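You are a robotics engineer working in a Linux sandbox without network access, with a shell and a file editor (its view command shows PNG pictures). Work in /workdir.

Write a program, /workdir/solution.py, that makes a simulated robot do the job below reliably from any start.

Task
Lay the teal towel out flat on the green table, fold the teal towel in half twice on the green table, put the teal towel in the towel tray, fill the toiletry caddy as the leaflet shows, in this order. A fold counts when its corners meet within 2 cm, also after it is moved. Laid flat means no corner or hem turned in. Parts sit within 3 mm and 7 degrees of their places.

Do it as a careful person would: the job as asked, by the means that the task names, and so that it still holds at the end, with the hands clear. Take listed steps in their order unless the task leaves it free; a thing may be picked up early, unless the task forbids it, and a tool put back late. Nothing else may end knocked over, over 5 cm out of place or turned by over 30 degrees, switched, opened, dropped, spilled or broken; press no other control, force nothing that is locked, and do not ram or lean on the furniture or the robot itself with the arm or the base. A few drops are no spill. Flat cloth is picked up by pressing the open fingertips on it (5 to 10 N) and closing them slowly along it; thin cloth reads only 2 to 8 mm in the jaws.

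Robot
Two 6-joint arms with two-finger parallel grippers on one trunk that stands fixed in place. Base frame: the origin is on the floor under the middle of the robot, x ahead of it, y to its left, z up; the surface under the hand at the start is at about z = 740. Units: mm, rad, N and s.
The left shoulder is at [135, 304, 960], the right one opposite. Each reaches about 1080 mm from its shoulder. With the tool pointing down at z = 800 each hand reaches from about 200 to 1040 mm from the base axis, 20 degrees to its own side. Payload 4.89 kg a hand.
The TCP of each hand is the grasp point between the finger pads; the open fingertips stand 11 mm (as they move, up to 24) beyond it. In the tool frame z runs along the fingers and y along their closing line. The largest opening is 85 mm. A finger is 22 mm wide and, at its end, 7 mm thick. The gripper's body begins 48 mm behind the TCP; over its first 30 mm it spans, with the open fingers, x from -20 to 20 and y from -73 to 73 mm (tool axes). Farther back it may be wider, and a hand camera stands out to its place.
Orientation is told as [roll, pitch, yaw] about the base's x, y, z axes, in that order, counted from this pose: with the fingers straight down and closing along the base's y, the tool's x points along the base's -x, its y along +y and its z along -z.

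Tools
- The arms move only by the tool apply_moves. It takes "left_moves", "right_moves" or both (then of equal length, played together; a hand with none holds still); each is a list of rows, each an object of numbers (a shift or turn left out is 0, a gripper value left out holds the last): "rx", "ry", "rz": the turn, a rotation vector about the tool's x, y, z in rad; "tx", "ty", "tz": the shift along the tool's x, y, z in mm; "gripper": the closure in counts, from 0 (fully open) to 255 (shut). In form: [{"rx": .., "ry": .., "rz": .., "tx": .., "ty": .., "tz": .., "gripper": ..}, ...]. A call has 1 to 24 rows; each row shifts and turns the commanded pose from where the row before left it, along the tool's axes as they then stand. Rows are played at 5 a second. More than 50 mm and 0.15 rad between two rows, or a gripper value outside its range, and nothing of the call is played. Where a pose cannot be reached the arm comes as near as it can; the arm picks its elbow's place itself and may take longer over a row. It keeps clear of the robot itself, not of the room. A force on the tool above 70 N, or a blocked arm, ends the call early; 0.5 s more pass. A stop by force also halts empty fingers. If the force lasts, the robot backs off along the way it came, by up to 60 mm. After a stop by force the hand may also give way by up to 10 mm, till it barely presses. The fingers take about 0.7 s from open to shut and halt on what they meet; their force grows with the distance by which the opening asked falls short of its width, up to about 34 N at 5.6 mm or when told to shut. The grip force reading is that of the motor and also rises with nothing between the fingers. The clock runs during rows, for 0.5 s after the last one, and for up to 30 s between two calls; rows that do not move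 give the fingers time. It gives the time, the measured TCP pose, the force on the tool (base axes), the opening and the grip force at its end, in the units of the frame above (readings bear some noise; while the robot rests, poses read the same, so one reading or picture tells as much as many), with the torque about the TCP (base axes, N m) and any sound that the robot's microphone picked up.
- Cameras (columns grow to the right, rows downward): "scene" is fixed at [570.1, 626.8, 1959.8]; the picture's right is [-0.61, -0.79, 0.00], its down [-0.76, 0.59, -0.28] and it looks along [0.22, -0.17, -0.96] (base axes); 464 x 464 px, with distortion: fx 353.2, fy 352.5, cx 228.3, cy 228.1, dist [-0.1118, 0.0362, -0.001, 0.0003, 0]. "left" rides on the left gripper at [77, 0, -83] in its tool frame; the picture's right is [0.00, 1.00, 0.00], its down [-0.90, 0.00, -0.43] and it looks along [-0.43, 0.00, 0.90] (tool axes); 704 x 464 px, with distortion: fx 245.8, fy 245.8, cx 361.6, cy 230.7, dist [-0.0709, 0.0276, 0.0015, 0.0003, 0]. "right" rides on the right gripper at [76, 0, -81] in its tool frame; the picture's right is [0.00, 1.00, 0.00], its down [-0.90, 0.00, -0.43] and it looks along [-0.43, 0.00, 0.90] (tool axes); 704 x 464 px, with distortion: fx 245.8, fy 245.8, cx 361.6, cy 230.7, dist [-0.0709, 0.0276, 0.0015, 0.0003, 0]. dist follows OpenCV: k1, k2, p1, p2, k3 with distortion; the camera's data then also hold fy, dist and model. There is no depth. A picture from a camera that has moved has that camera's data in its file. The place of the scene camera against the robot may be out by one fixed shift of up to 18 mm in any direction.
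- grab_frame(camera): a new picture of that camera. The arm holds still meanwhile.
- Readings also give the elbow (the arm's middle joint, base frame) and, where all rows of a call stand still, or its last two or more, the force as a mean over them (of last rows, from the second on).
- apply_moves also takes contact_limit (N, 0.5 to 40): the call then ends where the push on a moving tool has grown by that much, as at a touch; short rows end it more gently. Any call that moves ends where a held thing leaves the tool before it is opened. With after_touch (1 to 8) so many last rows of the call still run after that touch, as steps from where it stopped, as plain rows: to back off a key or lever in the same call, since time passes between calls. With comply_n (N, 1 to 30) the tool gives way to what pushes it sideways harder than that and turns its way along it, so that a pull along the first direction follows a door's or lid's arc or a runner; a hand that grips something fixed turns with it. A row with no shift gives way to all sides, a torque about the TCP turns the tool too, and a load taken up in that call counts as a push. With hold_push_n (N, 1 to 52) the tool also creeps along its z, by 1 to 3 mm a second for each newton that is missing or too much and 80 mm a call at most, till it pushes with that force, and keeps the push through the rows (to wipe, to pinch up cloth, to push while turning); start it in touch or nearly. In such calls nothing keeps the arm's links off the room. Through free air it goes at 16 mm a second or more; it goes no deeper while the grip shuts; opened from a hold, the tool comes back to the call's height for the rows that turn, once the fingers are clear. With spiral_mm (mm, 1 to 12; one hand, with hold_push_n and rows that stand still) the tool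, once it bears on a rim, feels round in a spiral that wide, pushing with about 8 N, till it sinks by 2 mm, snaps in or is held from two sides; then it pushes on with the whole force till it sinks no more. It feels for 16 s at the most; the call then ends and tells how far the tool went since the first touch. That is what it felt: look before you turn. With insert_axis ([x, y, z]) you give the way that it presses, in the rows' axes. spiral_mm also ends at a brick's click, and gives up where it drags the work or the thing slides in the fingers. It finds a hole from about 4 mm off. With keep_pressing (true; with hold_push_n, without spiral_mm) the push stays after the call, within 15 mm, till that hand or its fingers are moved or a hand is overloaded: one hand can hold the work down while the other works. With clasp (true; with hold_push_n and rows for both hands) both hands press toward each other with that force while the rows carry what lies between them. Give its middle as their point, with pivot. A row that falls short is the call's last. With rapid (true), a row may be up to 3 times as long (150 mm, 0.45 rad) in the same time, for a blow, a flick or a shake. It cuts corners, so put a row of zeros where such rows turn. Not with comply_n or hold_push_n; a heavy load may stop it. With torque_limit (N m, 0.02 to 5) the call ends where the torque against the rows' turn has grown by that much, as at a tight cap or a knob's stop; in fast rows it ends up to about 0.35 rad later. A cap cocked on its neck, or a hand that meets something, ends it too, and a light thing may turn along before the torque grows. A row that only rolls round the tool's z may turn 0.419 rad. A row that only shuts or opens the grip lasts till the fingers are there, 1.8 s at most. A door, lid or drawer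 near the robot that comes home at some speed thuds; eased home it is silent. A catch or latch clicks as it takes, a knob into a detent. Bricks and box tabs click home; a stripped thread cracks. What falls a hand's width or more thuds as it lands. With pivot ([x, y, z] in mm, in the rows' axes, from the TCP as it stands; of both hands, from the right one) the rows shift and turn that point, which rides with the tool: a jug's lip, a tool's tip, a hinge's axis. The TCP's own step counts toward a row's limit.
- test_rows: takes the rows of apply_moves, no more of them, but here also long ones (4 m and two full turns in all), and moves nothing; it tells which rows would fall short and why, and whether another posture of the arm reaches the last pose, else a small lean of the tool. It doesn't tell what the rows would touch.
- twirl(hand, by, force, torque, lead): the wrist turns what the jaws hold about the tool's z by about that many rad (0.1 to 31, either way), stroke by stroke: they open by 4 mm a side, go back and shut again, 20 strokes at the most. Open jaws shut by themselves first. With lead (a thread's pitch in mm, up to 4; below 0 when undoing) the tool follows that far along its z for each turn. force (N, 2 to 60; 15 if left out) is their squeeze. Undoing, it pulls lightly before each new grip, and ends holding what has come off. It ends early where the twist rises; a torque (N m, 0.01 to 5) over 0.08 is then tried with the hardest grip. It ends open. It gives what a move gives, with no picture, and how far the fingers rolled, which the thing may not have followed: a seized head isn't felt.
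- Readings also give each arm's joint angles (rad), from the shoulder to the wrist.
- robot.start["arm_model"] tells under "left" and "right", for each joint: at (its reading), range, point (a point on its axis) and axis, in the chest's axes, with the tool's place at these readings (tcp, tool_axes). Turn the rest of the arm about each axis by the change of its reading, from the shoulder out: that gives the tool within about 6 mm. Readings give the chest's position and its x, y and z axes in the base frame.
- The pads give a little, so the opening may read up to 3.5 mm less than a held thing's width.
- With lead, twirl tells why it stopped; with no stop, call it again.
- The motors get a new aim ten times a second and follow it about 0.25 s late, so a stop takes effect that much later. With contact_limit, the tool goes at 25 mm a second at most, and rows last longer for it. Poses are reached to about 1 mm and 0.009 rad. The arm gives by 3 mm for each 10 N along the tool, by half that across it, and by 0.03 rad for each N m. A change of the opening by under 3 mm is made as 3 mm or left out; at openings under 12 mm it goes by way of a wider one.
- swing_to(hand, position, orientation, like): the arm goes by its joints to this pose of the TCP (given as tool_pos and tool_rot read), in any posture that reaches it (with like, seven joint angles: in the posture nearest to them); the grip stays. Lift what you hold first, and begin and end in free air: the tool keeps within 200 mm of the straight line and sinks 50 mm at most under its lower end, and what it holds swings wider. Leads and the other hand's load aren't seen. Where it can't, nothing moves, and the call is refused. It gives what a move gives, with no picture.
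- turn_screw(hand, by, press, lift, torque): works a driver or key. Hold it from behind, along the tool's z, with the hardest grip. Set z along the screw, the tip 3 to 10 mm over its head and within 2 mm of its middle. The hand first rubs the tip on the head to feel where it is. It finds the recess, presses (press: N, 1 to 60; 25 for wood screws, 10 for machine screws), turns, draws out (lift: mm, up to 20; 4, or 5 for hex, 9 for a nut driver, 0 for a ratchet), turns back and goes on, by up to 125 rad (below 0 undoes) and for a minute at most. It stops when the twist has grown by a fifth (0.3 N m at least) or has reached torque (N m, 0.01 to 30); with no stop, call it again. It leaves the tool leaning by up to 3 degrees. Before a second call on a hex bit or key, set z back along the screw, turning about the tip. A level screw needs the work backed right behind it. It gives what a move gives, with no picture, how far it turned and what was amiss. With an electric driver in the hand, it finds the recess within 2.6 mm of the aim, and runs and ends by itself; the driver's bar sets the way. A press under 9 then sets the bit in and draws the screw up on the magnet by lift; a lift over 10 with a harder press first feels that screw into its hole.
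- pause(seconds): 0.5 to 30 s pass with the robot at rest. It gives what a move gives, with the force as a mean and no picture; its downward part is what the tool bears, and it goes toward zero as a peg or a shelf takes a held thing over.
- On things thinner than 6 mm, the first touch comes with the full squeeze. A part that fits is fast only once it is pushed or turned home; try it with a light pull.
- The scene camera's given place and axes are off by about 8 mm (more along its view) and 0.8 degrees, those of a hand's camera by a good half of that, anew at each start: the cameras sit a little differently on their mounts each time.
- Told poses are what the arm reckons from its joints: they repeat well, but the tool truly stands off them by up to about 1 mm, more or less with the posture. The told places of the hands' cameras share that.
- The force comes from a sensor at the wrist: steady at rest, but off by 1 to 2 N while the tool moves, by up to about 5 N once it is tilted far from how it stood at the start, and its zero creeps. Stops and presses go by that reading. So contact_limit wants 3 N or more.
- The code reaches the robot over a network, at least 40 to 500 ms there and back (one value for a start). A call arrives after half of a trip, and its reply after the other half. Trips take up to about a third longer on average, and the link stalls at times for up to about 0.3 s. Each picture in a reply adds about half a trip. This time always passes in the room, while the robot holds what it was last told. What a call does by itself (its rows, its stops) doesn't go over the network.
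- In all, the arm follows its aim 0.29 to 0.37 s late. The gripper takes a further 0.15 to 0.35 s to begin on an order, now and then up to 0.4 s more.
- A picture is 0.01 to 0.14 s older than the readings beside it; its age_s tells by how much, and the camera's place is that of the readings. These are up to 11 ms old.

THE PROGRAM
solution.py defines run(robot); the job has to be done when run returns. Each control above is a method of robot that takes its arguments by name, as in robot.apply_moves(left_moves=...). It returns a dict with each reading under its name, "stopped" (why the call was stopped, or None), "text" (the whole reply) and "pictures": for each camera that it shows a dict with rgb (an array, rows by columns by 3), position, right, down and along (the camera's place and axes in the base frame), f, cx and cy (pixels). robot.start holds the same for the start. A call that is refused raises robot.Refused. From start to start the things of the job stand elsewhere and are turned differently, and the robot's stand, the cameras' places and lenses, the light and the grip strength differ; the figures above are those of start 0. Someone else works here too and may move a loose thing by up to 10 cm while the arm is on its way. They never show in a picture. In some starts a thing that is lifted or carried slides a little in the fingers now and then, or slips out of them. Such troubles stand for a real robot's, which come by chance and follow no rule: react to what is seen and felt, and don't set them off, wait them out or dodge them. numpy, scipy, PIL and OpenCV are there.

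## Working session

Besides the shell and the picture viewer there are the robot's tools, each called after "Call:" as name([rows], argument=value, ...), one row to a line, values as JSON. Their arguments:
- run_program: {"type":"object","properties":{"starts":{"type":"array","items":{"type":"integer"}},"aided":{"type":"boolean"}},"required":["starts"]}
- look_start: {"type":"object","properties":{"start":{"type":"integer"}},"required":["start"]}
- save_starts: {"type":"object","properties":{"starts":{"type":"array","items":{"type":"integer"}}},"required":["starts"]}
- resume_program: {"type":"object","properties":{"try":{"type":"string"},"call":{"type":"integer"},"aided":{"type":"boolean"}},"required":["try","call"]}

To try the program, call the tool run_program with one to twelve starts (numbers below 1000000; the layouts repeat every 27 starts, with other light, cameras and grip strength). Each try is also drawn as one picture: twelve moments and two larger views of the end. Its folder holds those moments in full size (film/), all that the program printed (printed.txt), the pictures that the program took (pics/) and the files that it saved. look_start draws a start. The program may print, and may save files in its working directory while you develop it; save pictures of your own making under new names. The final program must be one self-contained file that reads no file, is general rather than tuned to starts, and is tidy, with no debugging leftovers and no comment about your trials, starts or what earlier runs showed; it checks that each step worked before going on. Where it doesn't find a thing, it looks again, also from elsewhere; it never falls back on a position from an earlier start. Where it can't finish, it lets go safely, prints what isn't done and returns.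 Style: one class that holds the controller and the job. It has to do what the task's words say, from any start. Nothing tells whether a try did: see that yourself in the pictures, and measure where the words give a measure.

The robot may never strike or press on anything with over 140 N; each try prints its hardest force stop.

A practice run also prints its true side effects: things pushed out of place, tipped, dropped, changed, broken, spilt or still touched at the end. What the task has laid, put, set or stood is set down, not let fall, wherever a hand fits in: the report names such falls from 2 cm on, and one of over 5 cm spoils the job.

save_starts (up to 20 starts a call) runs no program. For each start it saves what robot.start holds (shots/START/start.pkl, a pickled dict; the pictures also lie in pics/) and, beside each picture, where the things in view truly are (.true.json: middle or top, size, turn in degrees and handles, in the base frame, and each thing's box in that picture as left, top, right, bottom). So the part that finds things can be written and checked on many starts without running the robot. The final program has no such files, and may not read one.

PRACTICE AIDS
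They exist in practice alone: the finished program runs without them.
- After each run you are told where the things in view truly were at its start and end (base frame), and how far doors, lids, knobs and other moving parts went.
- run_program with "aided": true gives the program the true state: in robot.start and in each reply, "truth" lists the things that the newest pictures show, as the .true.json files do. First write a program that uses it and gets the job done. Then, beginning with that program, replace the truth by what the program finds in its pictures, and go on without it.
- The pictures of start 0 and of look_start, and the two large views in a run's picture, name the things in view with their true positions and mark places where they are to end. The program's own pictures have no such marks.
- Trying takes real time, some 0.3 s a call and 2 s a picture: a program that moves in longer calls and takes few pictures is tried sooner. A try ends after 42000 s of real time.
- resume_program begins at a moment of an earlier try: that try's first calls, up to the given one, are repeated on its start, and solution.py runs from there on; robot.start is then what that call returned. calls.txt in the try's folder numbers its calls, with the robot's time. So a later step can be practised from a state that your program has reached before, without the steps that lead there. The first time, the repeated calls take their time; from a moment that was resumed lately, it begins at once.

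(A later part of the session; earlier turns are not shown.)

```bash
cd /workdir; cat src/00_head.py src/10_motion.py
```

```text
"""Lay a towel flat, fold it twice, put it in its tray and fill a toiletry caddy.

Lengths are in mm and angles in rad. Towel work is planned in table coordinates (u, v):
u runs along the near edge toward the tray, v runs into the table from that edge.
"""
import itertools
import math
from collections import namedtuple

import cv2
import numpy as np
from scipy import ndimage, optimize
from scipy.spatial.transform import Rotation

PI = math.pi
UP = np.array([0.0, 0.0, 1.0])

# Robot
HANDS = ('left', 'right')
TOOL_DOWN = np.diag([-1.0, 1.0, -1.0])
ARM_BASE = {'left': np.array([60.0, 420.0, 960.0]), 'right': np.array([60.0, -420.0, 960.0])}
MAX_STRETCH = 812.0
MAX_WRIST = 2.9
NEAREST_WRIST = 342.0
TIP = 24.0
HAND_HULL = np.array([(sign * x, side * y, z) for sign in (-1, 1) for side in (-1, 1) for x, y, z in (
    (11, 25, TIP), (11, 45, -15), (20, 0, -48), (20, 40, -48), (20, 73, -48), (42, 25, -78))] + [(95, -22, -70), (95, 22, -70), (60, 0, -70)])

# Colours as log(R/G), log(B/G), log(G), each relative to the table top
PALETTE = {
    'table': (0, 0, -.1), 'teal': (-.39, .11, -.4), 'board': (.23, -.11, -.1), 'wood': (.33, -.28, 0),
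    'dark wood': (.38, -.38, -.8), 'white': (.12, .1, .3), 'grey': (.1, .05, -.5), 'green': (-.27, -.24, -.45),
    'pink': (.53, .22, -.3), 'blue': (-.33, .5, -.5), 'orange': (.6, -.62, -.3), 'lavender': (.24, .28, 0),
    'yellow': (.27, -1, .1), 'terracotta': (.52, -.15, -.25), 'brown': (.41, -.13, -.68), 'faded brown': (.28, .02, -.25)}

# Towel and tray
TOWEL_WIDTH = 295.0
TOWEL_LENGTH = 410.0
LAYER = 5.0
INSET = 16.0
OVERHANG = 27.0
FOLDED_SIZES = {1: (208.0, 304.0), 2: (151.0, 208.0)}
LAYER_CREEP = np.array([(0, -2), (-3, -3), (3, 3), (4, 5)])
WHOLE_LANE = (-20, 230), 420, 1
TRAY_INSIDE = (228.0, 288.0)
TRAY_HEIGHT = 28.0
MAP_PITCH = 1.5
MAP = np.stack(np.meshgrid(np.arange(-360, 640, MAP_PITCH), np.arange(-90, 600, MAP_PITCH)), -1)

# inward: the direction that halves the corner; flaw: how far it is from a sharp right angle between straight edges
Corner = namedtuple('Corner', 'point inward flaw')
Shape = namedtuple('Shape', 'line corners area')

# Caddy: x runs from the leaflet's left to its right, y from front to back
BOARD_HEIGHT = 9.0
CADDY_SIZE = (200.0, 122.0)
CADDY_HEIGHT = 20.0
POCKET_DEPTH = 10.0
POCKET_PLAY = 1.2
BOTTLE_WIDTH = 30.0
BOTTLE_BODY = 62.0
LABEL_HALF_ANGLE = 1.34
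OVER_LOW_PARTS = 41.0
OVER_ALL_PARTS = 106.0

# top: diameter or sides of the top face; foot: the same of what enters a pocket;
# hold: how far the fingertips reach down from the top; seat: height of the foot over the pocket's floor
Part = namedtuple('Part', 'name colour top foot height hold place seat')
PARTS = (
    Part('shampoo', 'green', (22,), (30,), 77, 12, (-72, 35), 0),
    Part('conditioner', 'pink', (22,), (30,), 77, 12, (-24, 35), 0),
    Part('shower gel', 'blue', (22,), (30,), 77, 12, (24, 35), 0),
    Part('body lotion', 'orange', (22,), (30,), 77, 12, (72, 35), 0),
    Part('lip balm tin', 'yellow', (34,), (34,), 23, 8, (72, -27), 0),
    Part('cotton bud pot', 'terracotta', (40,), (40,), 50, 18, (14, -27), 0),
    Part('soap dish', 'white', (58, 46), (58, 46), 20, 6.5, (-60, -27), 0),
    Part('pot lid', 'brown', (42,), None, 17, 7, (14, -27), 43),
    Part('soap', 'lavender', (44, 32), None, 15.5, 4.5, (-60, -27), 12.5))
BOTTLES = PARTS[:4]
TALL = {part for part in PARTS if part.height > 30}


# ---------------------------------------------------------------- geometry

def wrap(angle, period=2 * PI):
    return (angle + period / 2) % period - period / 2


def unit(angle):
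    return np.stack([np.cos(angle), np.sin(angle)], -1)


def bearing(vector):
    return math.atan2(vector[1], vector[0])


def norm(vectors):
    return np.linalg.norm(vectors, axis=-1)


def turned(points, angle):
    cos, sin = math.cos(angle), math.sin(angle)
    return np.asarray(points, float) @ np.array([[cos, sin], [-sin, cos]])


def placed(spot, points):
    """Points given in the axes of a spot (x, y, turn), in the axes that the spot is given in."""
    return spot[:2] + turned(points, spot[2])


def raised(points, z):
    points = np.asarray(points, float)
    return np.concatenate([points, np.broadcast_to(z, points.shape[:-1])[..., None]], -1)


def grid(centre, half, pitch):
    steps = np.arange(-half, half + pitch / 2, pitch)
    return np.stack(np.meshgrid(steps, steps), -1) + centre


def outline(size, count=32):
    """Points and outward normals of a circle (one size) or a rectangle (two), about the origin."""
    if len(size) == 1:
        normals = unit(np.arange(count) * 2 * PI / count)
        return normals * size[0] / 2, normals
    normals = np.repeat(unit(np.arange(4) * PI / 2), count // 4, 0)
    sideways = np.tile(np.linspace(-.7, .7, count // 4), 4)[:, None] * turned(normals, PI / 2)
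    return (normals + sideways) * size / 2, normals


def outside(points, size):
    """How far points lie outside a circle or rectangle about the origin; negative within."""
    if len(size) == 1:
        return norm(points) - size[0] / 2
    return (np.abs(points) - np.divide(size, 2)).max(-1)


def fingertip(opening):
    """How far the fingertips stand beyond the TCP."""
    return np.interp(opening, (23, 44, 58, 85), (24.3, 22.4, 19.8, 11.4))


def attitude(yaw, lean=(0, 0)):
    """Tool axes for a yaw and a lean (a level vector: where the fingers tilt to, and by how much)."""
    turn = Rotation.from_rotvec([lean[1], -lean[0], 0]) * Rotation.from_rotvec([0, 0, yaw])
    return turn.as_matrix() @ TOOL_DOWN


def posture(hand, position, axes):
    """Stretch of the arm, the bearing of its first joint and the turn of its last one for a tool pose."""
    wrist = position - 242 * axes[:, 2] - ARM_BASE[hand]
    radius = math.sqrt(max(wrist[0] ** 2 + wrist[1] ** 2 - 134 ** 2, 1))
    swing = bearing(wrist) + math.atan2(134, radius) * (1 if hand == 'left' else -1)
    ahead = raised(unit(swing), 0)
    link = np.cross(axes[:, 2], np.cross(UP, ahead))
    link /= norm(link)
    turn = math.atan2(np.cross(link, axes[:, 0]) @ axes[:, 2], -link @ axes[:, 0])
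    return math.hypot(radius - 100 * link @ ahead, wrist[2] - 100 * link[2]), swing, turn


def coordinates(hand, position, axes):
    """A pose as position, yaw and lean, the yaw unwrapped so that blending stays in the wrist's range."""
    level = norm(axes[:2, 2])
    lean = axes[:2, 2] * math.atan2(level, -axes[2, 2]) / max(level, 1e-9)
    spin = (attitude(0, lean) @ TOOL_DOWN).T @ axes @ TOOL_DOWN
    yaw = sum(posture(hand, position, axes)[1:])
    return np.r_[position, yaw + wrap(bearing(spin[:, 0]) - yaw), lean]


def azimuth(hand, point):
    return bearing(point[:2] - ARM_BASE[hand][:2])


def distance(hand, point):
    return norm(point[..., :2] - ARM_BASE[hand][:2])


def within_reach(hand, position, axes):
    """The pose, drawn toward the arm's base as far as the arm's length asks."""
    while posture(hand, position, axes)[0] > MAX_STRETCH + 2 and distance(hand, position) > 300:
        position = position - raised(2 * unit(azimuth(hand, position)), 0)
    return position, axes


def aim(hand, tip, yaw, toward, lean=0.0):
    """The pose with the fingertips at a point that leans toward a bearing no more than it has to."""
    for lean in np.arange(lean, max(lean + .01, 1.3), .02):
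        axes = attitude(yaw, lean * unit(toward))
        position = tip - TIP * axes[:, 2]
        if posture(hand, position, axes)[0] < MAX_STRETCH:
            break
    return position, axes


def outward(hand, tip, lean=0.0, roll=0.0):
    """The pose that reaches farthest: leaning away from the arm's base, the camera on top unless rolled."""
    for aside in np.arange(.08, .5, .02):
        toward = azimuth(hand, tip) + (-aside if hand == 'left' else aside)
        pose = aim(hand, tip, toward + PI + roll, toward, lean)
        if abs(posture(hand, *pose)[2]) < MAX_WRIST + .04:
            break
    return pose


# ---------------------------------------------------------------- pictures

def remounted(view, error):
    """The view with its camera shifted and turned by a mount error, in the camera's own axes."""
    position, axes = view['told']
    return dict(view, position=position + error[:3] @ axes, axes=Rotation.from_rotvec(error[3:]).as_matrix() @ axes)


def project(view, points):
    local = (points - view['position']) @ view['axes'].T
    depth = np.maximum(local[..., 2], 1e-3)
    x, y = local[..., 0] / depth, local[..., 1] / depth
    k1, k2, p1, p2, k3 = view['dist']
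    r2 = x * x + y * y
    gain = 1 + k1 * r2 + k2 * r2 ** 2 + k3 * r2 ** 3
    pixels = np.stack([view['cx'] + view['f'] * (x * gain + 2 * p1 * x * y + p2 * (r2 + 2 * x * x)),
                       view['cy'] + view['fy'] * (y * gain + 2 * p2 * x * y + p1 * (r2 + 2 * y * y))], -1)
    return np.where(r2[..., None] < 4, pixels, -1e4)


def sample(view, image, points):
    """An image's values where points (rows by columns by 3) appear; NaN where they are out of sight."""
    return cv2.remap(image, project(view, points).astype(np.float32), None, cv2.INTER_LINEAR,
                     borderMode=cv2.BORDER_CONSTANT, borderValue=(np.nan,) * 4)


def share(views, colours, points):
    """In what share of the views that see them the points have one of these colours."""
    wanted = [list(PALETTE).index(colour) for colour in colours]
    seen = np.array([sample(view, np.where(view['hidden'], np.nan, np.isin(view['label'], wanted)).astype(np.float32),
                            points) for view in views])
    return np.nansum(seen, 0) / np.maximum(np.isfinite(seen).sum(0), 1)


def find_edges(view, points, normals, reach, rising):
    """Search across an outline for its edge; gives which points have one, its pixels and its pixel normals."""
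    steps = np.arange(-reach - .5, reach + .6, .25)
    profiles = sample(view, view['contrast'], points[:, None] + steps[:, None] * normals[:, None])
    slopes = ndimage.gaussian_filter1d(np.nan_to_num(profiles), 2, axis=1, order=1, mode='nearest') * 4
    strength = slopes[..., 0] if rising else norm(slopes)
    rows, best = np.arange(len(points)), strength[:, 2:-2].argmax(1) + 2
    before, peak, after = (strength[rows, best + shift] for shift in (-1, 0, 1))
    found = np.isfinite(profiles).all((1, 2)) & (peak >= np.maximum(before, after)) & (peak > (2 if rising else 5))
    offsets = steps[best] + .125 * np.clip((before - after) / (before - 2 * peak + after - 1e-9), -1, 1)
    edge = (points + offsets[:, None] * normals)[found]
    pixels = project(view, edge)
    across = turned(project(view, edge + .1 * np.cross(normals[found], UP)) - pixels, PI / 2)
    return found, pixels, across / norm(across)[:, None]


def fit_outline(views, model, guess, slack, reaches, rising=False, far_side=False, mount=False):
    """Fit model(parameters) -> (points, normals) to the edges in the views.

    slack holds each parameter's expected spread about the guess. With mount, the last six parameters
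    are the camera's mount error. Gives the parameters and the share of the outline that agrees.
    """
    def cameras(x):
        return [remounted(view, x[-6:]) for view in views] if mount else views

    def misses(x):
        points = model(x)[0]
        return np.concatenate([((project(view, points[used]) - pixels) * across).sum(1)
                               for view, (used, pixels, across) in zip(cameras(x), edges)])

    fitted = guess = np.array(guess, float)
    for reach in reaches:
        points, normals = model(fitted)
        edges, sought = [], 0
        for view in cameras(fitted):
            sight = points - view['position']
            facing = (sight * normals).sum(1) > -.08 * norm(sight) if far_side else np.ones(len(points), bool)
            used = np.flatnonzero(facing & np.isfinite(sample(view, view['contrast'], points[None])[0, :, 0]))
            if len(used):
                found, pixels, across = find_edges(view, points[used], normals[used], reach, rising)
                edges.append((used[found], pixels, across))
            else:
                edges.append((used, np.zeros((0, 2)), np.zeros((0, 2))))
            sought += len(used)
        fitted = optimize.least_squares(lambda x: np.r_[misses(x), (x - guess) / slack * .3], fitted, x_scale=slack,
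                                        loss='cauchy', f_scale=reach / 3).x
    return fitted, (np.abs(misses(fitted)) < .7).sum() / max(sought, 24)


def flat_model(points, normals):
    """Model of a level outline with the parameters x, y, z, yaw."""
    return lambda x: (raised(turned(points, x[3]) + x[:2], x[2]), raised(turned(normals, x[3]), 0))


def top_model(part):
    """Model of a part's top with the parameters x, y, z, yaw and the lean of a tool that points straight at it."""
    points, normals = (raised(column, 0) for column in outline(part.top))

    def model(x):
        turn = attitude(x[3], x[4:]) @ TOOL_DOWN
        return points @ turn.T + x[:3], normals @ turn.T

    return model


def match(area, size, pitch):
    """For each cell, how well an area fills a circle or rectangle there and ends around it, and at what yaw."""
    cells = grid(0, pitch * math.ceil((norm(size) / 2 + 7) / pitch), pitch)
    yaws = np.arange(0, PI, PI / 24) if len(size) == 2 else [0.0]
    scores = []
    for yaw in yaws:
        gap = outside(turned(cells, -yaw), size)
        within, around = gap < -1, (gap > 1.5) & (gap < 6)
        scores.append(cv2.filter2D(area, -1, within / within.sum() - around / around.sum(), borderType=cv2.BORDER_CONSTANT))
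    return np.max(scores, 0), np.asarray(yaws)[np.argmax(scores, 0)]


def largest(mask):
    labels, count = ndimage.label(mask)
    return labels == np.bincount(labels[mask]).argmax() if count else mask


def lowest_tips(mask, points):
    """The downward tips of the largest patch in a mask over an upright grid of points, its rows rising."""
    mask = largest(mask)
    rows = ndimage.gaussian_filter1d(np.where(mask.any(0), mask.argmax(0), len(mask)).astype(float), .7)
    tips = np.flatnonzero((rows == ndimage.minimum_filter1d(rows, 21)) & (rows < rows.min() + 50) & mask.any(0))
    return [points[mask[:, column].argmax(), column] for column in tips]


def hem_ends(view, points):
    """How much each point looks like the end of a hem in a view from the side, and where it shows: up and aside."""
    centre = points.mean(0) - view['position']
    ahead = raised(unit(bearing(centre)), 0)
    plane = np.array([np.cross(UP, ahead), UP])
    tint = np.nan_to_num(sample(view, view['tint'], points.mean(0) + grid(0, 70, .5) @ plane))
    teal = ndimage.maximum_filter(ndimage.uniform_filter((tint[..., 0] < -.1) * 1.0, (6, 3)), (1, 7))
    aside, up = (norm(ndimage.gaussian_filter(tint[..., ::2] * (1, .6), (2, 1.5, 0), order)) for order in ((0, 1, 0), (1, 0, 0)))
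    rays = points - view['position']
    shown = (rays * (centre @ ahead / (rays @ ahead))[:, None] - centre) @ plane[::-1].T
    return ndimage.map_coordinates(teal * np.tanh(np.maximum(aside - up / 2, 0) / .04), (shown.T + 70) * 2, order=1), shown


def crossing(one, other):
    """Where two rays, each given by its start and a point near its target, pass each other, and by how much they miss."""
    (a, along_a), (b, along_b) = ((start, through - start) for start, through in (one, other))
    spans = np.linalg.lstsq(np.c_[along_a, -along_b], b - a, rcond=None)[0].clip(.7, 1.3)
    a, b = a + spans[0] * along_a, b + spans[1] * along_b
    return (a + b) / 2, norm(a - b)


def straight_line(points):
    """A point on the line through some points, its direction from the first to the last, and their scatter."""
    centre = points.mean(0)
    _, spread, axes = np.linalg.svd(points - centre, full_matrices=False)
    return centre, axes[0] * np.sign(axes[0] @ (points[-1] - points[0])), spread[1] / math.sqrt(len(points))


def trace(mask):
    """The outline, the convex corners and the area of the largest patch in a mask over MAP."""
    mask = largest(ndimage.binary_opening(mask))
    if mask.sum() < 1500:
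        return None
    columns, rows = max(cv2.findContours(mask.astype(np.uint8), cv2.RETR_EXTERNAL, cv2.CHAIN_APPROX_NONE)[0], key=len)[:, 0].T
    line = ndimage.gaussian_filter1d(MAP[rows, columns], 1, axis=0, mode='wrap')
    run = np.cumsum(norm(line - np.roll(line, 1, 0)))
    line = np.stack([np.interp(np.arange(0, run[-1], 2), run, axis, period=run[-1]) for axis in line.T], -1)
    before, after = line - np.roll(line, 9, 0), np.roll(line, -9, 0) - line
    bend = np.arctan2((turned(before, -PI / 2) * after).sum(1), (before * after).sum(1))
    corners = []
    for index in np.flatnonzero((bend > .8) & (bend == ndimage.maximum_filter1d(bend, 19, mode='wrap'))):
        (a, along_a, rough_a), (b, along_b, rough_b) = (
            straight_line(line[(index + side * np.arange(4, 24)) % len(line)]) for side in (-1, 1))
        point = a + along_a * np.linalg.lstsq(np.c_[along_a, -along_b], b - a, rcond=None)[0][0]
        blunt = norm(line - point).min()
        flaw = 12 * abs(along_a @ along_b) + 3 * (rough_a + rough_b) + blunt
        corners.append(Corner(point if blunt < 10 else line[index], unit(bearing(along_a + along_b)), flaw))
    return Shape(line, corners, cv2.contourArea(line.astype(np.float32)))


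class Housekeeper:
    """Controls the robot and does the job."""

    def __init__(self, robot):
        self.robot = robot
        self.reading = robot.start
        self.mount = {camera: np.zeros(6) for camera in (*HANDS, 'scene')}
        self.tints = dict.fromkeys(self.mount, (0, np.float32([-.13, -.1, 5.2])))
        self.table_z = 740.0
        self.origin = self.heading = self.board = self.caddy = None
        self.towel_view = WHOLE_LANE
        self.clearance = np.full(MAP.shape[:2], 999.0)
        self.last_seen = {}
        self.seated = set()

    # ------------------------------------------------------------ moving

    def pose(self, hand):
        rotation = Rotation.from_euler('xyz', self.reading[hand + '_tool_rot'])
        return np.array(self.reading[hand + '_tool_pos'], float), rotation.as_matrix() @ TOOL_DOWN

    def opening(self, hand):
        return self.reading[hand + '_opening']

    def play(self, rows, **options):
        """Play rows, given by hand, as far as they are in reach; False if a call was stopped."""
        for first in range(0, len(next(iter(rows.values()))), 24):
            moves = {hand + '_moves': rows[hand][first:first + 24] for hand in rows}
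            self.reading = self.robot.apply_moves(**moves, **options)
            if self.reading['stopped'] or 'out of reach' in self.reading['text']:
                break
        return not self.reading['stopped']

    def move(self, *stations, step=45.0, opening=None, rest=1, retreat=True, **options):
        """Go through stations, each a dict of hand: (position, axes); False if the hands did not get there.

        Hands that run into something go back a little on the way that they came.
        """
        rows = {hand: [] for hand in stations[0]}
        path = {hand: [self.pose(hand)] for hand in rows}
        grip = {} if opening is None else {'gripper': round((85 - opening) * 3)}
        for station in stations:
            legs = {hand: (coordinates(hand, *path[hand][-1]), coordinates(hand, *within_reach(hand, *station[hand]))) for hand in rows}
            count = max(math.ceil(max(norm(b[:3] - a[:3]) / step, (abs(b[3] - a[3]) + norm(b[4:] - a[4:])) / .148, .1))
                        for a, b in legs.values())
            for hand, (a, b) in legs.items():
                for blend in np.linspace(a, b, count + 1)[1:]:
                    (position, axes), following = path[hand][-1], attitude(blend[3], blend[4:])
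                    change = np.r_[(blend[:3] - position) @ axes, Rotation.from_matrix(axes.T @ following).as_rotvec()]
                    rows[hand].append(dict(zip(('tx', 'ty', 'tz', 'rx', 'ry', 'rz'), change.tolist()), **grip))
                    path[hand].append((blend[:3], following))
        if self.play({hand: rows[hand] + [{}] * rest for hand in rows}, **options):
            return all(norm(self.pose(hand)[0] - path[hand][-1][0]) < 50 for hand in rows)
        if retreat and any(words in self.reading['stopped'] for words in ('passed its limit', 'something outside')):
            reached = sum(norm([pose[0] for pose in path[hand]] - self.pose(hand)[0]) for hand in rows).argmin()
            self.move({hand: path[hand][max(reached - math.ceil(60 / step), 0)] for hand in rows}, step=8, retreat=False)
        return False

    def shift(self, hands, offset, **options):
        return self.move({hand: (self.pose(hand)[0] + offset, self.pose(hand)[1]) for hand in hands}, **options)

    def set_fingers(self, hands, opening):
        self.play({hand: [{'gripper': round((85 - opening) * 3)}] for hand in hands})

    def go(self, position, axes, **options):
        return self.move({'left': (position, axes)}, **options)

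    def park(self, hand):
        """Raise a hand and take it back beside the robot."""
        position, axes = self.pose(hand)
        home = raised(ARM_BASE[hand][:2] + (380, 100 if hand == 'left' else 0), self.table_z + 330)
        inward = (home - position) * (1, 1, 0) * .1
        self.move({hand: (raised((position + inward)[:2], max(position[2], self.table_z + 220)), axes)},
                  {hand: (home, attitude(0 if hand == 'left' else 1.5))}, opening=85, rest=0)

    def can_turn_to(self, xy, yaw):
        """Whether the left wrist reaches this yaw with the tool upright."""
        return abs(posture('left', raised(xy, 900), attitude(yaw))[2]) < MAX_WRIST
```

```bash
cd /workdir; cat src/20_see.py src/35_job.py src/90_run.py; echo ------; cat /tmp/ds.py; echo -----; cat /tmp/d2.py; echo ----; cat dev/r10.py; echo ----; cat dev/build.sh; ls dev
```

```text
    # ------------------------------------------------------------ looking

    def world(self, uv, height=0.0):
        """Base-frame points from table coordinates and a height over the table."""
        return raised(self.origin + turned(np.multiply(uv, (1, -1)), self.heading), self.table_z + np.asarray(height))

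    def on_table(self, points):
        return turned(np.asarray(points)[..., :2] - self.origin, -self.heading) * (1, -1)

    def look(self, camera='left', load=None):
        picture = self.robot.grab_frame(camera=camera)['pictures'][camera]
        told = picture['position'], np.array([picture['right'], picture['down'], picture['along']])
        view = remounted(dict(picture, told=told), self.mount[camera])
        view['hidden'] = self.gripper_mask(camera, view, load)
        rgb = cv2.GaussianBlur(picture['rgb'].astype(np.float32), (0, 0), .7)
        tint = np.log(rgb + 6) @ np.float32([[1, 0, 0], [-1, -1, 1], [0, 1, 0]])
        tint -= self.table_tint(camera, view, tint)
        view['label'] = np.argmin([norm((tint - np.float32(colour)) * np.float32([1, 1, .22])) for colour in PALETTE.values()], 0)
        tint[view['hidden']] = rgb[view['hidden']] = np.nan
        view['tint'] = tint
        view['contrast'] = rgb @ np.float32([[1, .3, 1, 0], [0, .3, -1, -1], [-.5, .3, 0, 1]])
        return view

    def table_tint(self, camera, view, tint):
        """The commonest greenish tint at the table's height, from the camera's widest view downward so far."""
        seen = sample(view, tint, raised(grid((900, 200), 1100, 30), self.table_z)).reshape(-1, 3)
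        seen = seen[(seen[:, 0] + seen[:, 1] < -.07) & (np.abs(seen[:, 0] - seen[:, 1]) < .4) & (seen[:, 2] > 4.6)]
        alike = norm(seen[:, None, :2] - seen[:, :2]) < .035
        if view['axes'][2, 2] < -.5 and alike.sum(1).max(initial=0) > self.tints[camera][0]:
            self.tints[camera] = alike.sum(1).max(), np.median(seen[alike[alike.sum(1).argmax()]], 0)
        return self.tints[camera][1]

    def gripper_mask(self, camera, view, load):
        """The pixels of a hand's camera that its own fingers and palm hide, and a part that it holds."""
        mask = np.zeros(view['rgb'].shape[:2], np.uint8)
        if camera in HANDS:
            position, axes = self.pose(camera)
            margin = 2 if self.mount[camera].any() else 8
            inner, tip = self.opening(camera) / 2, fingertip(self.opening(camera))
            finger = np.array([(inner - margin, tip + margin), (inner + 10 + margin, tip + margin),
                               (inner - margin, tip - 45), (inner + 40 + margin, tip - 46), (85, -62), (25, -62)])
            bodies = [[(x, y, z) for y, z in profile for x in (-12 - margin, 14 + margin)]
                      for profile in (finger, finger * (-1, 1), [(-45, -46), (45, -46), (-45, -62), (45, -62)])]
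            if load:
                rim = outline([norm(load.foot or load.top) + 6])[0]
                bodies.append(np.vstack([raised(rim, tip - load.hold + depth) for depth in (-4, load.height + 4)]))
            for body in bodies:
                pixels = project(view, position + body @ axes.T)
                cv2.fillConvexPoly(mask, cv2.convexHull(pixels[pixels[:, 0] > -5e3].astype(np.int32)), 1)
        return mask > 0

    def look_at(self, target, span, turn, lean=0.0, hand='left'):
        """A picture from a hand a span away from a target; turn is the wrist's, lean is away from the camera."""
        yaw = azimuth(hand, target) + (.2 if hand == 'left' else -.2) + turn
        axes = attitude(yaw, -lean * unit(yaw + PI * (abs(turn) < 2)))
        position = target - axes @ (np.array([-.2, 0, .98]) * span + (77, 0, -83))
        self.move({hand: (position, axes)}, opening=85, rest=2)
        return self.look(hand)

    def find_table(self):
        """Set table coordinates from the scene camera."""
        for _ in range(3):
            for hand in HANDS:
                self.park(hand)
            view = self.look('scene')
            cells = grid((900, 200), 1100, 5)
            tint = sample(view, view['tint'], raised(cells, self.table_z))
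            top = largest(ndimage.binary_opening((norm(tint[..., :2]) < .06) & (np.abs(tint[..., 2]) < .6), iterations=2))
            if not top.any():
                continue
            centre, sides, degrees = cv2.minAreaRect(cells[top].astype(np.float32))
            if min(sides) > 500:
                inward = math.radians(degrees + 90 * (sides[0] > sides[1]))
                inward += PI * (unit(inward) @ centre < 0)
                self.heading = wrap(inward + PI / 2)
                self.origin = centre - unit(inward) * min(sides) / 2
                return view
        raise RuntimeError('the table was not found')

    def find_board(self, view):
        """Where to look for the toiletries: at the wooden patch on their side of the table, else in that side's middle."""
        cells = grid((-330, 310), 300, 5)
        wooden = share([view], ('board', 'wood', 'dark wood', 'orange'), self.world(cells, 10)) > .5
        patch = largest(ndimage.binary_opening(ndimage.binary_closing(wooden, iterations=2), iterations=4))
        return cells[patch].mean(0) if patch.any() else cells.mean((0, 1))

    # ------------------------------------------------------------ the caddy's place, and the camera's

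    def caddy_outline(self):
        """Edges of the caddy's top that are in the open, with normals that point onto the wood."""
        points, normals = outline(CADDY_SIZE, 48)
        edges = [(points, -normals)]
        for part in PARTS:
            if part.foot and part not in self.seated:
                points, normals = outline(np.add(part.foot, POCKET_PLAY))
                edges.append((points + part.place, normals))
        return tuple(np.vstack(column) for column in zip(*edges))

    def search_caddy(self, view):
        """The caddy's rough x, y, z, yaw in one view, wherever and however it stands."""
        top = self.table_z + BOARD_HEIGHT + CADDY_HEIGHT
        cells = grid(view['position'][:2], 360, 2)
        slopes = np.gradient(sample(view, view['contrast'], raised(cells, top))[..., 0])[::-1]
        slopes = [cv2.GaussianBlur(np.nan_to_num(slope / (np.hypot(*slopes) + 4)), (0, 0), 1) for slope in slopes]
        points, normals = self.caddy_outline()
        best = -1, None
        for yaw in np.arange(-PI, PI, PI / 60):
            columns, rows = np.round(turned(points, yaw) / 2).astype(int).T + 60
            score = 0
            for slope, weights in zip(slopes, turned(normals, yaw).T):
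                kernel = np.zeros((121, 121), np.float32)
                np.add.at(kernel, (rows, columns), weights / len(points))
                score = score + cv2.filter2D(slope, -1, kernel, borderType=cv2.BORDER_CONSTANT)
            if score.max() > best[0]:
                best = score.max(), np.r_[cells.reshape(-1, 2)[score.argmax()], top, yaw]
        return best[1]

    def calibrate(self, hand):
        """Look at the caddy from several sides, and fit its place together with the hand camera's mount error."""
        model, slack = flat_model(*self.caddy_outline()), (9, 9, 3, .1, 5, 5, 12, .015, .015, .015)
        for offset in ((0, 60), (0, 160), (-120, 60), (0, -40)):
            views = [self.look_at(self.world(self.board + offset), 330, PI / 2, hand=hand)]
            fitted, agreement = fit_outline(views, model, np.r_[self.search_caddy(views[0]), np.zeros(6)], slack,
                                            (7, 5, 3, 2), rising=True, mount=True)
            if agreement < .5:
                continue
            for turn, lean in ((2.5, 0), (.5, 0), (.5, .5), (-1.3, .5), (-1.7, 0)):
                views.append(self.look_at(fitted[:3], 210, turn, lean, hand))
                fitted, agreement = fit_outline(views, model, fitted, slack, (9, 5, 3, 1.5), rising=True, mount=True)
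            if agreement > .75:
                self.caddy, self.mount[hand] = fitted[:4], fitted[4:]
                self.table_z = self.caddy[2] - CADDY_HEIGHT - BOARD_HEIGHT
                return
        raise RuntimeError('the caddy was not found')

    def track_caddy(self, views):
        """Update the caddy's place from views of it; False if it is not to be seen."""
        model = flat_model(*self.caddy_outline())
        for search in (False, True):
            guess = self.search_caddy(views[-1]) if search else self.caddy.copy()
            guess[2] = self.table_z + BOARD_HEIGHT + CADDY_HEIGHT
            fitted, agreement = fit_outline(views, model, guess, (5, 5, .005, .05), (3, 2, 1.2), rising=True)
            if agreement > .4:
                self.caddy = fitted
                return True
        return False

    # ------------------------------------------------------------ the towel's part of the job

    def lies_in_tray(self, shape):
        tray = self.find_tray()
        return tray is not None and outside(turned(shape.line - tray[:2], -tray[2]), TRAY_INSIDE).max() < 6

    def do_towel(self, rounds=100):
        """Look at the towel and take the step that its state calls for, till it lies folded in the tray.

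        A poor fold is made anew; each time, the next one is judged a little less strictly.
        """
        folds = lays = mishaps = refolds = 0
        for _ in range(rounds):
            slack = 6 + min(refolds, 7)
            shape = self.see_towel(*self.towel_view)
            self.towel_view = WHOLE_LANE
            stowed = folds == 2 and shape.line[:, 0].max() > 200
            if folds and not self.is_folded(shape, folds, slack + 10 * stowed):
                shape = self.see_towel(shape.line.mean(0), 330, 2 * folds + stowed)
                if not self.is_folded(shape, folds, slack + 10 * stowed):
                    print(f'Folding again: the outline after fold {folds} is not neat.')
                    folds, refolds = 0, refolds + 1
                    continue
            gap = self.corner_gap(shape) if folds == 2 and not stowed else 0
            if gap > 16 + slack / 4:
                print(f'Folding again: the corners lie {gap:.0f} mm apart.' if gap < math.inf else 'Folding again: a corner is hidden.')
                folds, refolds = 0, refolds + 1
            if stowed and self.lies_in_tray(shape):
                return
            end = self.free_end(shape)
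            if stowed or mishaps > 2:
                folds, end = 0, None
            try:
                if folds == 2:
                    self.towel_view = self.put_in_tray(shape), 300, 5
                elif folds == 1:
                    self.towel_view, folds = (self.fold_along(shape), 260, 4), 2
                elif end and self.is_flat(shape):
                    self.towel_view, folds, lays = (self.fold_across(end), 330, 2), 1, 0
                elif end and lays < 3:
                    lays += 1
                    self.spread(self.take_end(*end))
                else:
                    lays = 0
                    self.open_out(shape, mishaps)
                mishaps = 0
            except RuntimeError as mishap:
                print(f'Trying again: {mishap}.')
                mishaps += 1
                self.put_down()
        raise RuntimeError('the towel does not lie folded in its tray')


def run(robot):
    Housekeeper(robot).work()
------
# data set of caddy-only tries
exec(open('/workdir/dev/off.py').read())
import re
from vis import truth
NAMES=dict(zip([p.name for p in PARTS],['shampoo bottle','conditioner bottle','shower gel bottle','body lotion bottle','lip balm tin','cotton bud pot','soap dish','pot lid','lavender soap']))
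BY={p.name:p for p in PARTS}
def caddy_try(name):
    k=Off(name); f='/workdir/runs/%s/off2.pkl'%name; keys=('mount','tints','table_z','origin','heading','board','caddy','reading')
    if os.path.exists(f): k.__dict__.update(pickle.load(open(f,'rb')))
    else:
        k.board=k.find_board(k.find_table()); k.calibrate('left'); k.find_edge(); k.see_towel(*WHOLE_LANE); [k.look() for _ in range(3)]
        pickle.dump({a:getattr(k,a) for a in keys},open(f,'wb'))
    return k
RUNS=[os.path.basename(d) for d in sorted(glob.glob('/workdir/runs/05[23]_*')) if '162' not in d]
-----
exec(open('/tmp/ds.py').read())
import time
mode=sys.argv[1]
for name in RUNS[int(sys.argv[2])::2]:
    k=caddy_try(name); L=open('/workdir/runs/%s/log.txt'%name).read().split('\n'); seen=set(); cur=None
    for l in L:
        m=re.search(r'  caddy True \S+ \[(.*?)\]',l)
        if m: k.caddy=k.caddy+np.array(m.group(1).split(),float)/[1,1,1,57.3]
        if 'seat True' in l: k.seated.add(cur)
        m=re.match(r'#(\d+) t\d+ inspect (.*?) \[(.*?)\] (lying)?.*array\(\[(.*?)\]\), (\S+), (\d+)',l)
        if not m: continue
        part=cur=BY[m.group(2)]; first=part not in seen; seen.add(part)
        if mode=='fallen' and first or mode=='first' and not first: continue
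        pose=np.array(m.group(3).split(),float); T=pose[:3]-np.array(m.group(5).split(','),float); tilt=int(m.group(7))%180; c=int(m.group(1))
        views=[k.view(c) for c in [p[0] for p in k.P if p[0]<=c][-(4 if part in BOTTLES else 3):]]; t=time.time()
        r=k.find_part(views,part,pose[:2]+(4,-3),50,not first)
        if r is None: print(name,c,part.name,'NONE',tilt); continue
        if r[1] or m.group(4):
            if not (r[1] and m.group(4)) or norm(r[0][:3]-pose[:3])>2: print(name,c,part.name,'lying',r,pose)
            continue
        p,a=k.with_lean(part,r[0],views); z=attitude(p[3],p[4:])[:,2]; cen=p[:3]+z*part.height/2
        top=top_model(part)(p)[0][:,2].max()+3.5*(part.name=='soap')
        e=np.r_[cen[:2]-T[:2],top-T[2]]
        if norm(e[:2])>2.5 or abs(e[2])>2.5 or tilt or p[4:].any() or a<.65: print(name,c,part.name,e,'tilt %d true %d'%(norm(p[4:])*57.3,tilt),'a %.2f'%a,'t %.1f'%(time.time()-t))
----
class Dropper:
    def __init__(s,r): s.r=r; s.start=r.start; s.Refused=r.Refused; s.due=None; s.t=0
    def grab_frame(s,**k): return s.r.grab_frame(**k)
    def apply_moves(s,**k):
        rows=k.get('left_moves')
        if s.due is not None and rows and any('gripper' in r for r in rows): s.due=None
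        if s.due is not None and rows and len(k)==1 and s.t+.2*len(rows)>s.due:
            i=max(0,int((s.due-s.t)/.2)); s.due=None; rows=[dict(r) for r in rows[:i+3]]; rows[i]['gripper']=round((85-s.width-4)*3)
            s.r.apply_moves(left_moves=rows); r=dict(s.r.apply_moves(left_moves=[{'gripper':round((85-s.width+5)*3)}])); r['stopped']='the held thing left the tool'; print('RESULT drop',s.name,'t%d'%s.t)
        else: r=s.r.apply_moves(**k)
        s.t=r['time']; return r
class X(DevT):
    dropped=set(); which=PARTS
    def take(s,part,*a):
        r=super().take(part,*a)
        if r and part not in s.dropped and part not in s.seated and part in s.which:
            s.dropped.add(part); d=s.robot.r; d.due=d.t+s.rng.uniform(1.3,8); d.width=part.top[0]; d.name=part.name
        return r
    def report(s):
        super().report(); c=s.T('toiletry caddy'); a=math.radians(c['yaw'])
        print('RESULT off %.1f'%max(norm(turned(np.subtract(s.T(p.name)['centre'][:2],c['centre'][:2]),-a)-p.place) for p in PARTS),
              'yaw %.0f'%max(abs(wrap(s.T(p.name)['yaw']-c['yaw'],360)) for p in BOTTLES),'tilt',max(s.T(p.name)['tilt'] for p in PARTS))
_p=print
def print(*a):
    if str(a[0]).startswith(('RESULT drop','RESULT faced','RESULT nudge')): a=(' '+a[0],)+a[1:]
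    _p(*a)
def run(robot):
    k=X(Spy(Dropper(robot))); k.robot.watch=False; k.rng=np.random.default_rng(int(robot.start['pictures']['scene']['rgb'].sum()))
    k.board = k.find_board(k.find_table()); k.calibrate('left'); k.find_edge(); k.see_towel(*WHOLE_LANE); k.park('right'); k.survey()
    for part in PARTS:
        why='attempts'
        try:
            for attempt in range(8):
                if part not in k.seated: k.put_in(part,attempt); n=attempt
        except (RuntimeError,ValueError) as e: why=str(e)
        if part not in k.seated:
            t=k.T(part.name); print('FAILED',part.name,why,'#%d'%k.robot.n,k.on_table(np.array(t['centre'])).round(),t['foot_top_z'],t['tilt'])
        elif n>2: print('RESULT',part.name,'took',n+1)
    k.misplaced(); k.clear_away()
----
#!/bin/bash
cd /workdir; cat src/[0-8]*.py dev/tail1.py dev/tail2.py dev/$1.py > solution.py; python3 -m py_compile solution.py; python3 -m pyflakes solution.py 2>/dev/null
bal.py
base.py
build.sh
cal021.pkl
drapep.py
e1.py
e10.py
e11.py
e12.py
e13.py
e14.py
e15.py
e16.py
e17.py
e18.py
e19.py
e2.py
e3.py
e4.py
e5.py
e6.py
e7.py
e8.py
e9.py
f1.py
f1b.py
f2.py
f3.py
fold1stat.py
foldstat.py
lab1.py
lab2.py
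labels.py
lane.py
last.sh
lay.py
lay2.py
layouts.py
leaf.py
leaf2.py
lg.sh
map.py
mk.py
mkx.py
mock.py
mock2.py
mont.py
off.py
oo.py
ortho.py
pinchstat.py
pk.py
pv.py
r1.py
r10.py
r2.py
r3.py
r4.py
r5.py
r6.py
r7.py
r8.py
r9.py
reachtab.py
replay.py
rx.py
sees.py
sheet.py
stack.py
t1.py
tail1.py
tail2.py
tailp.py
tails.py
tailt.py
tailv.py
tray2.py
traytab.py
v1.py
v2.py
v3.py
v4.py
v5.py
vis.py
x1.py
x2.py
x3.py
```

```bash
cd /workdir; diff src_053/40_caddy.py src/40_caddy.py; diff src_053/00_head.py src/00_head.py
```

```text
4,5c4,8
<     def find_part(self, views, part, centre, half, in_caddy=False):
<         """A loose part's top as x, y, z, yaw and whether it lies on its side; None if it is not in the views."""
---
>     def find_part(self, views, part, centre, half, fallen=False):
>         """A loose part's top as x, y, z, yaw and whether it lies on its side; None if it is not in the views.
> 
>         A part that may have fallen is sought at all heights, and on the caddy too.
>         """
8,13c11,13
<         free = (self.on_table(cells)[..., 1] > 0) & (self.on_table(cells)[..., 1] < 520)
<         for other in self.seated:
<             free &= norm(cells - self.place_of(other)) > other.top[0] / 2 + 8
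<         over_caddy = outside(turned(cells - self.caddy[:2], -self.caddy[3]), CADDY_SIZE) < 0
<         bases = [(self.table_z + BOARD_HEIGHT, ~over_caddy), (self.table_z, ~over_caddy)]
<         bases += [(self.caddy[2], over_caddy), (self.caddy[2] - POCKET_DEPTH, over_caddy)] * in_caddy
---
>         region = np.abs(self.on_table(cells)[..., 1] - 260) < 260
>         region &= fallen | (outside(turned(cells - self.caddy[:2], -self.caddy[3]), CADDY_SIZE) > 0)
>         levels = [0, BOARD_HEIGHT] + list(range(19, 30 if part in TALL else 70, 10)) * fallen
15,18c15,19
<         best = .15, None
<         for (base, region), (height, size, lying) in itertools.product(bases, shapes):
<             score, yaws = match(self.part_area(views, part, raised(cells, base + height), lying), size, pitch)
<             score *= free & region
---
>         candidates = []
>         for level, (height, size, lying) in itertools.product(levels, shapes):
>             points = raised(cells, self.table_z + level + height)
>             score, yaws = match(self.part_area(views, part, points, lying), size, pitch)
>             score *= region & np.all([norm(points - self.seated_pose(other)[:3]) > 7 for other in self.seated], 0)
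21,23c22,26
<                 if score[cell] < best[0]:
<                     break
<                 guess = np.r_[cells[cell], base + height, yaws[cell]]
---
>                 candidates.append((score[cell], np.r_[points[cell], yaws[cell]], size, lying))
>                 score[norm(cells - cells[cell]) < 25] = 0
>         best = .08 if fallen else .15, None
>         for score, guess, size, lying in sorted(candidates, key=lambda candidate: -candidate[0]):
>             if score > best[0]:
26,27c29,30
<                 merit = score[cell] * agreement / (1 + ((fitted[2] - guess[2]) / 4) ** 2)
<                 if agreement > .4 and merit > best[0]:
---
>                 merit = score * agreement / (1 + ((fitted[2] - guess[2]) / (8 if fallen else 4)) ** 2)
>                 if merit > best[0] and (fallen or agreement > .4):
29d31
<                 score[norm(cells - cells[cell]) < 25] = 0
39c41,42
<         area = share(views, [part.colour], points) / (1 - .9 * share(views, {'white'} - {part.colour}, points))
---
>         area = share(views, [colour for colour in PALETTE if part.colour in colour], points)
>         area /= (1 - .9 * share(views, {'white'} - {part.colour}, points))
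104c107
<         """A standing part's pose together with its lean; it may stand half on the board."""
---
>         """A standing part's pose together with its lean, and how well it agrees; the part may rest half on something."""
106,108c109,115
<         fitted, agreement = fit_outline(views, top_model(part), upright, (4, 4, 4, .1, .4, .4), (3, 2, 1.5, 1), far_side=True)
<         leans = part not in BOTTLES and agreement > .7 and norm(fitted[4:]) > .15 and abs(fitted[2] - pose[2]) > 2.5
<         return fitted if leans else upright
---
>         best = upright, fit_outline(views, top_model(part), upright, (4, 4, .15, .1, .001, .001), (1.5, 1), far_side=True)[1] + .1
>         for lean in [(0, 0), *.4 * unit(np.arange(6) * PI / 3)] * (part not in BOTTLES):
>             if best[1] < .95:
>                 fitted, agreement = fit_outline(views, top_model(part), np.r_[pose, lean], (4, 4, 6, .2, .4, .4), (5, 3, 2, 1.5, 1), far_side=True)
>                 if agreement > best[1] and norm(fitted[4:]) < .8:
>                     best = fitted, agreement
>         return best
33,34c33,34
<     'pink': (.53, .22, -.3), 'blue': (-.33, .5, -.5), 'orange': (.6, -.62, -.3), 'lavender': (.26, .28, 0),
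<     'yellow': (.27, -1, .1), 'terracotta': (.52, -.15, -.25), 'brown': (.41, -.13, -.68)}
---
>     'pink': (.53, .22, -.3), 'blue': (-.33, .5, -.5), 'orange': (.6, -.62, -.3), 'lavender': (.24, .28, 0),
>     'yellow': (.27, -1, .1), 'terracotta': (.52, -.15, -.25), 'brown': (.41, -.13, -.68), 'faded brown': (.28, .02, -.25)}
```

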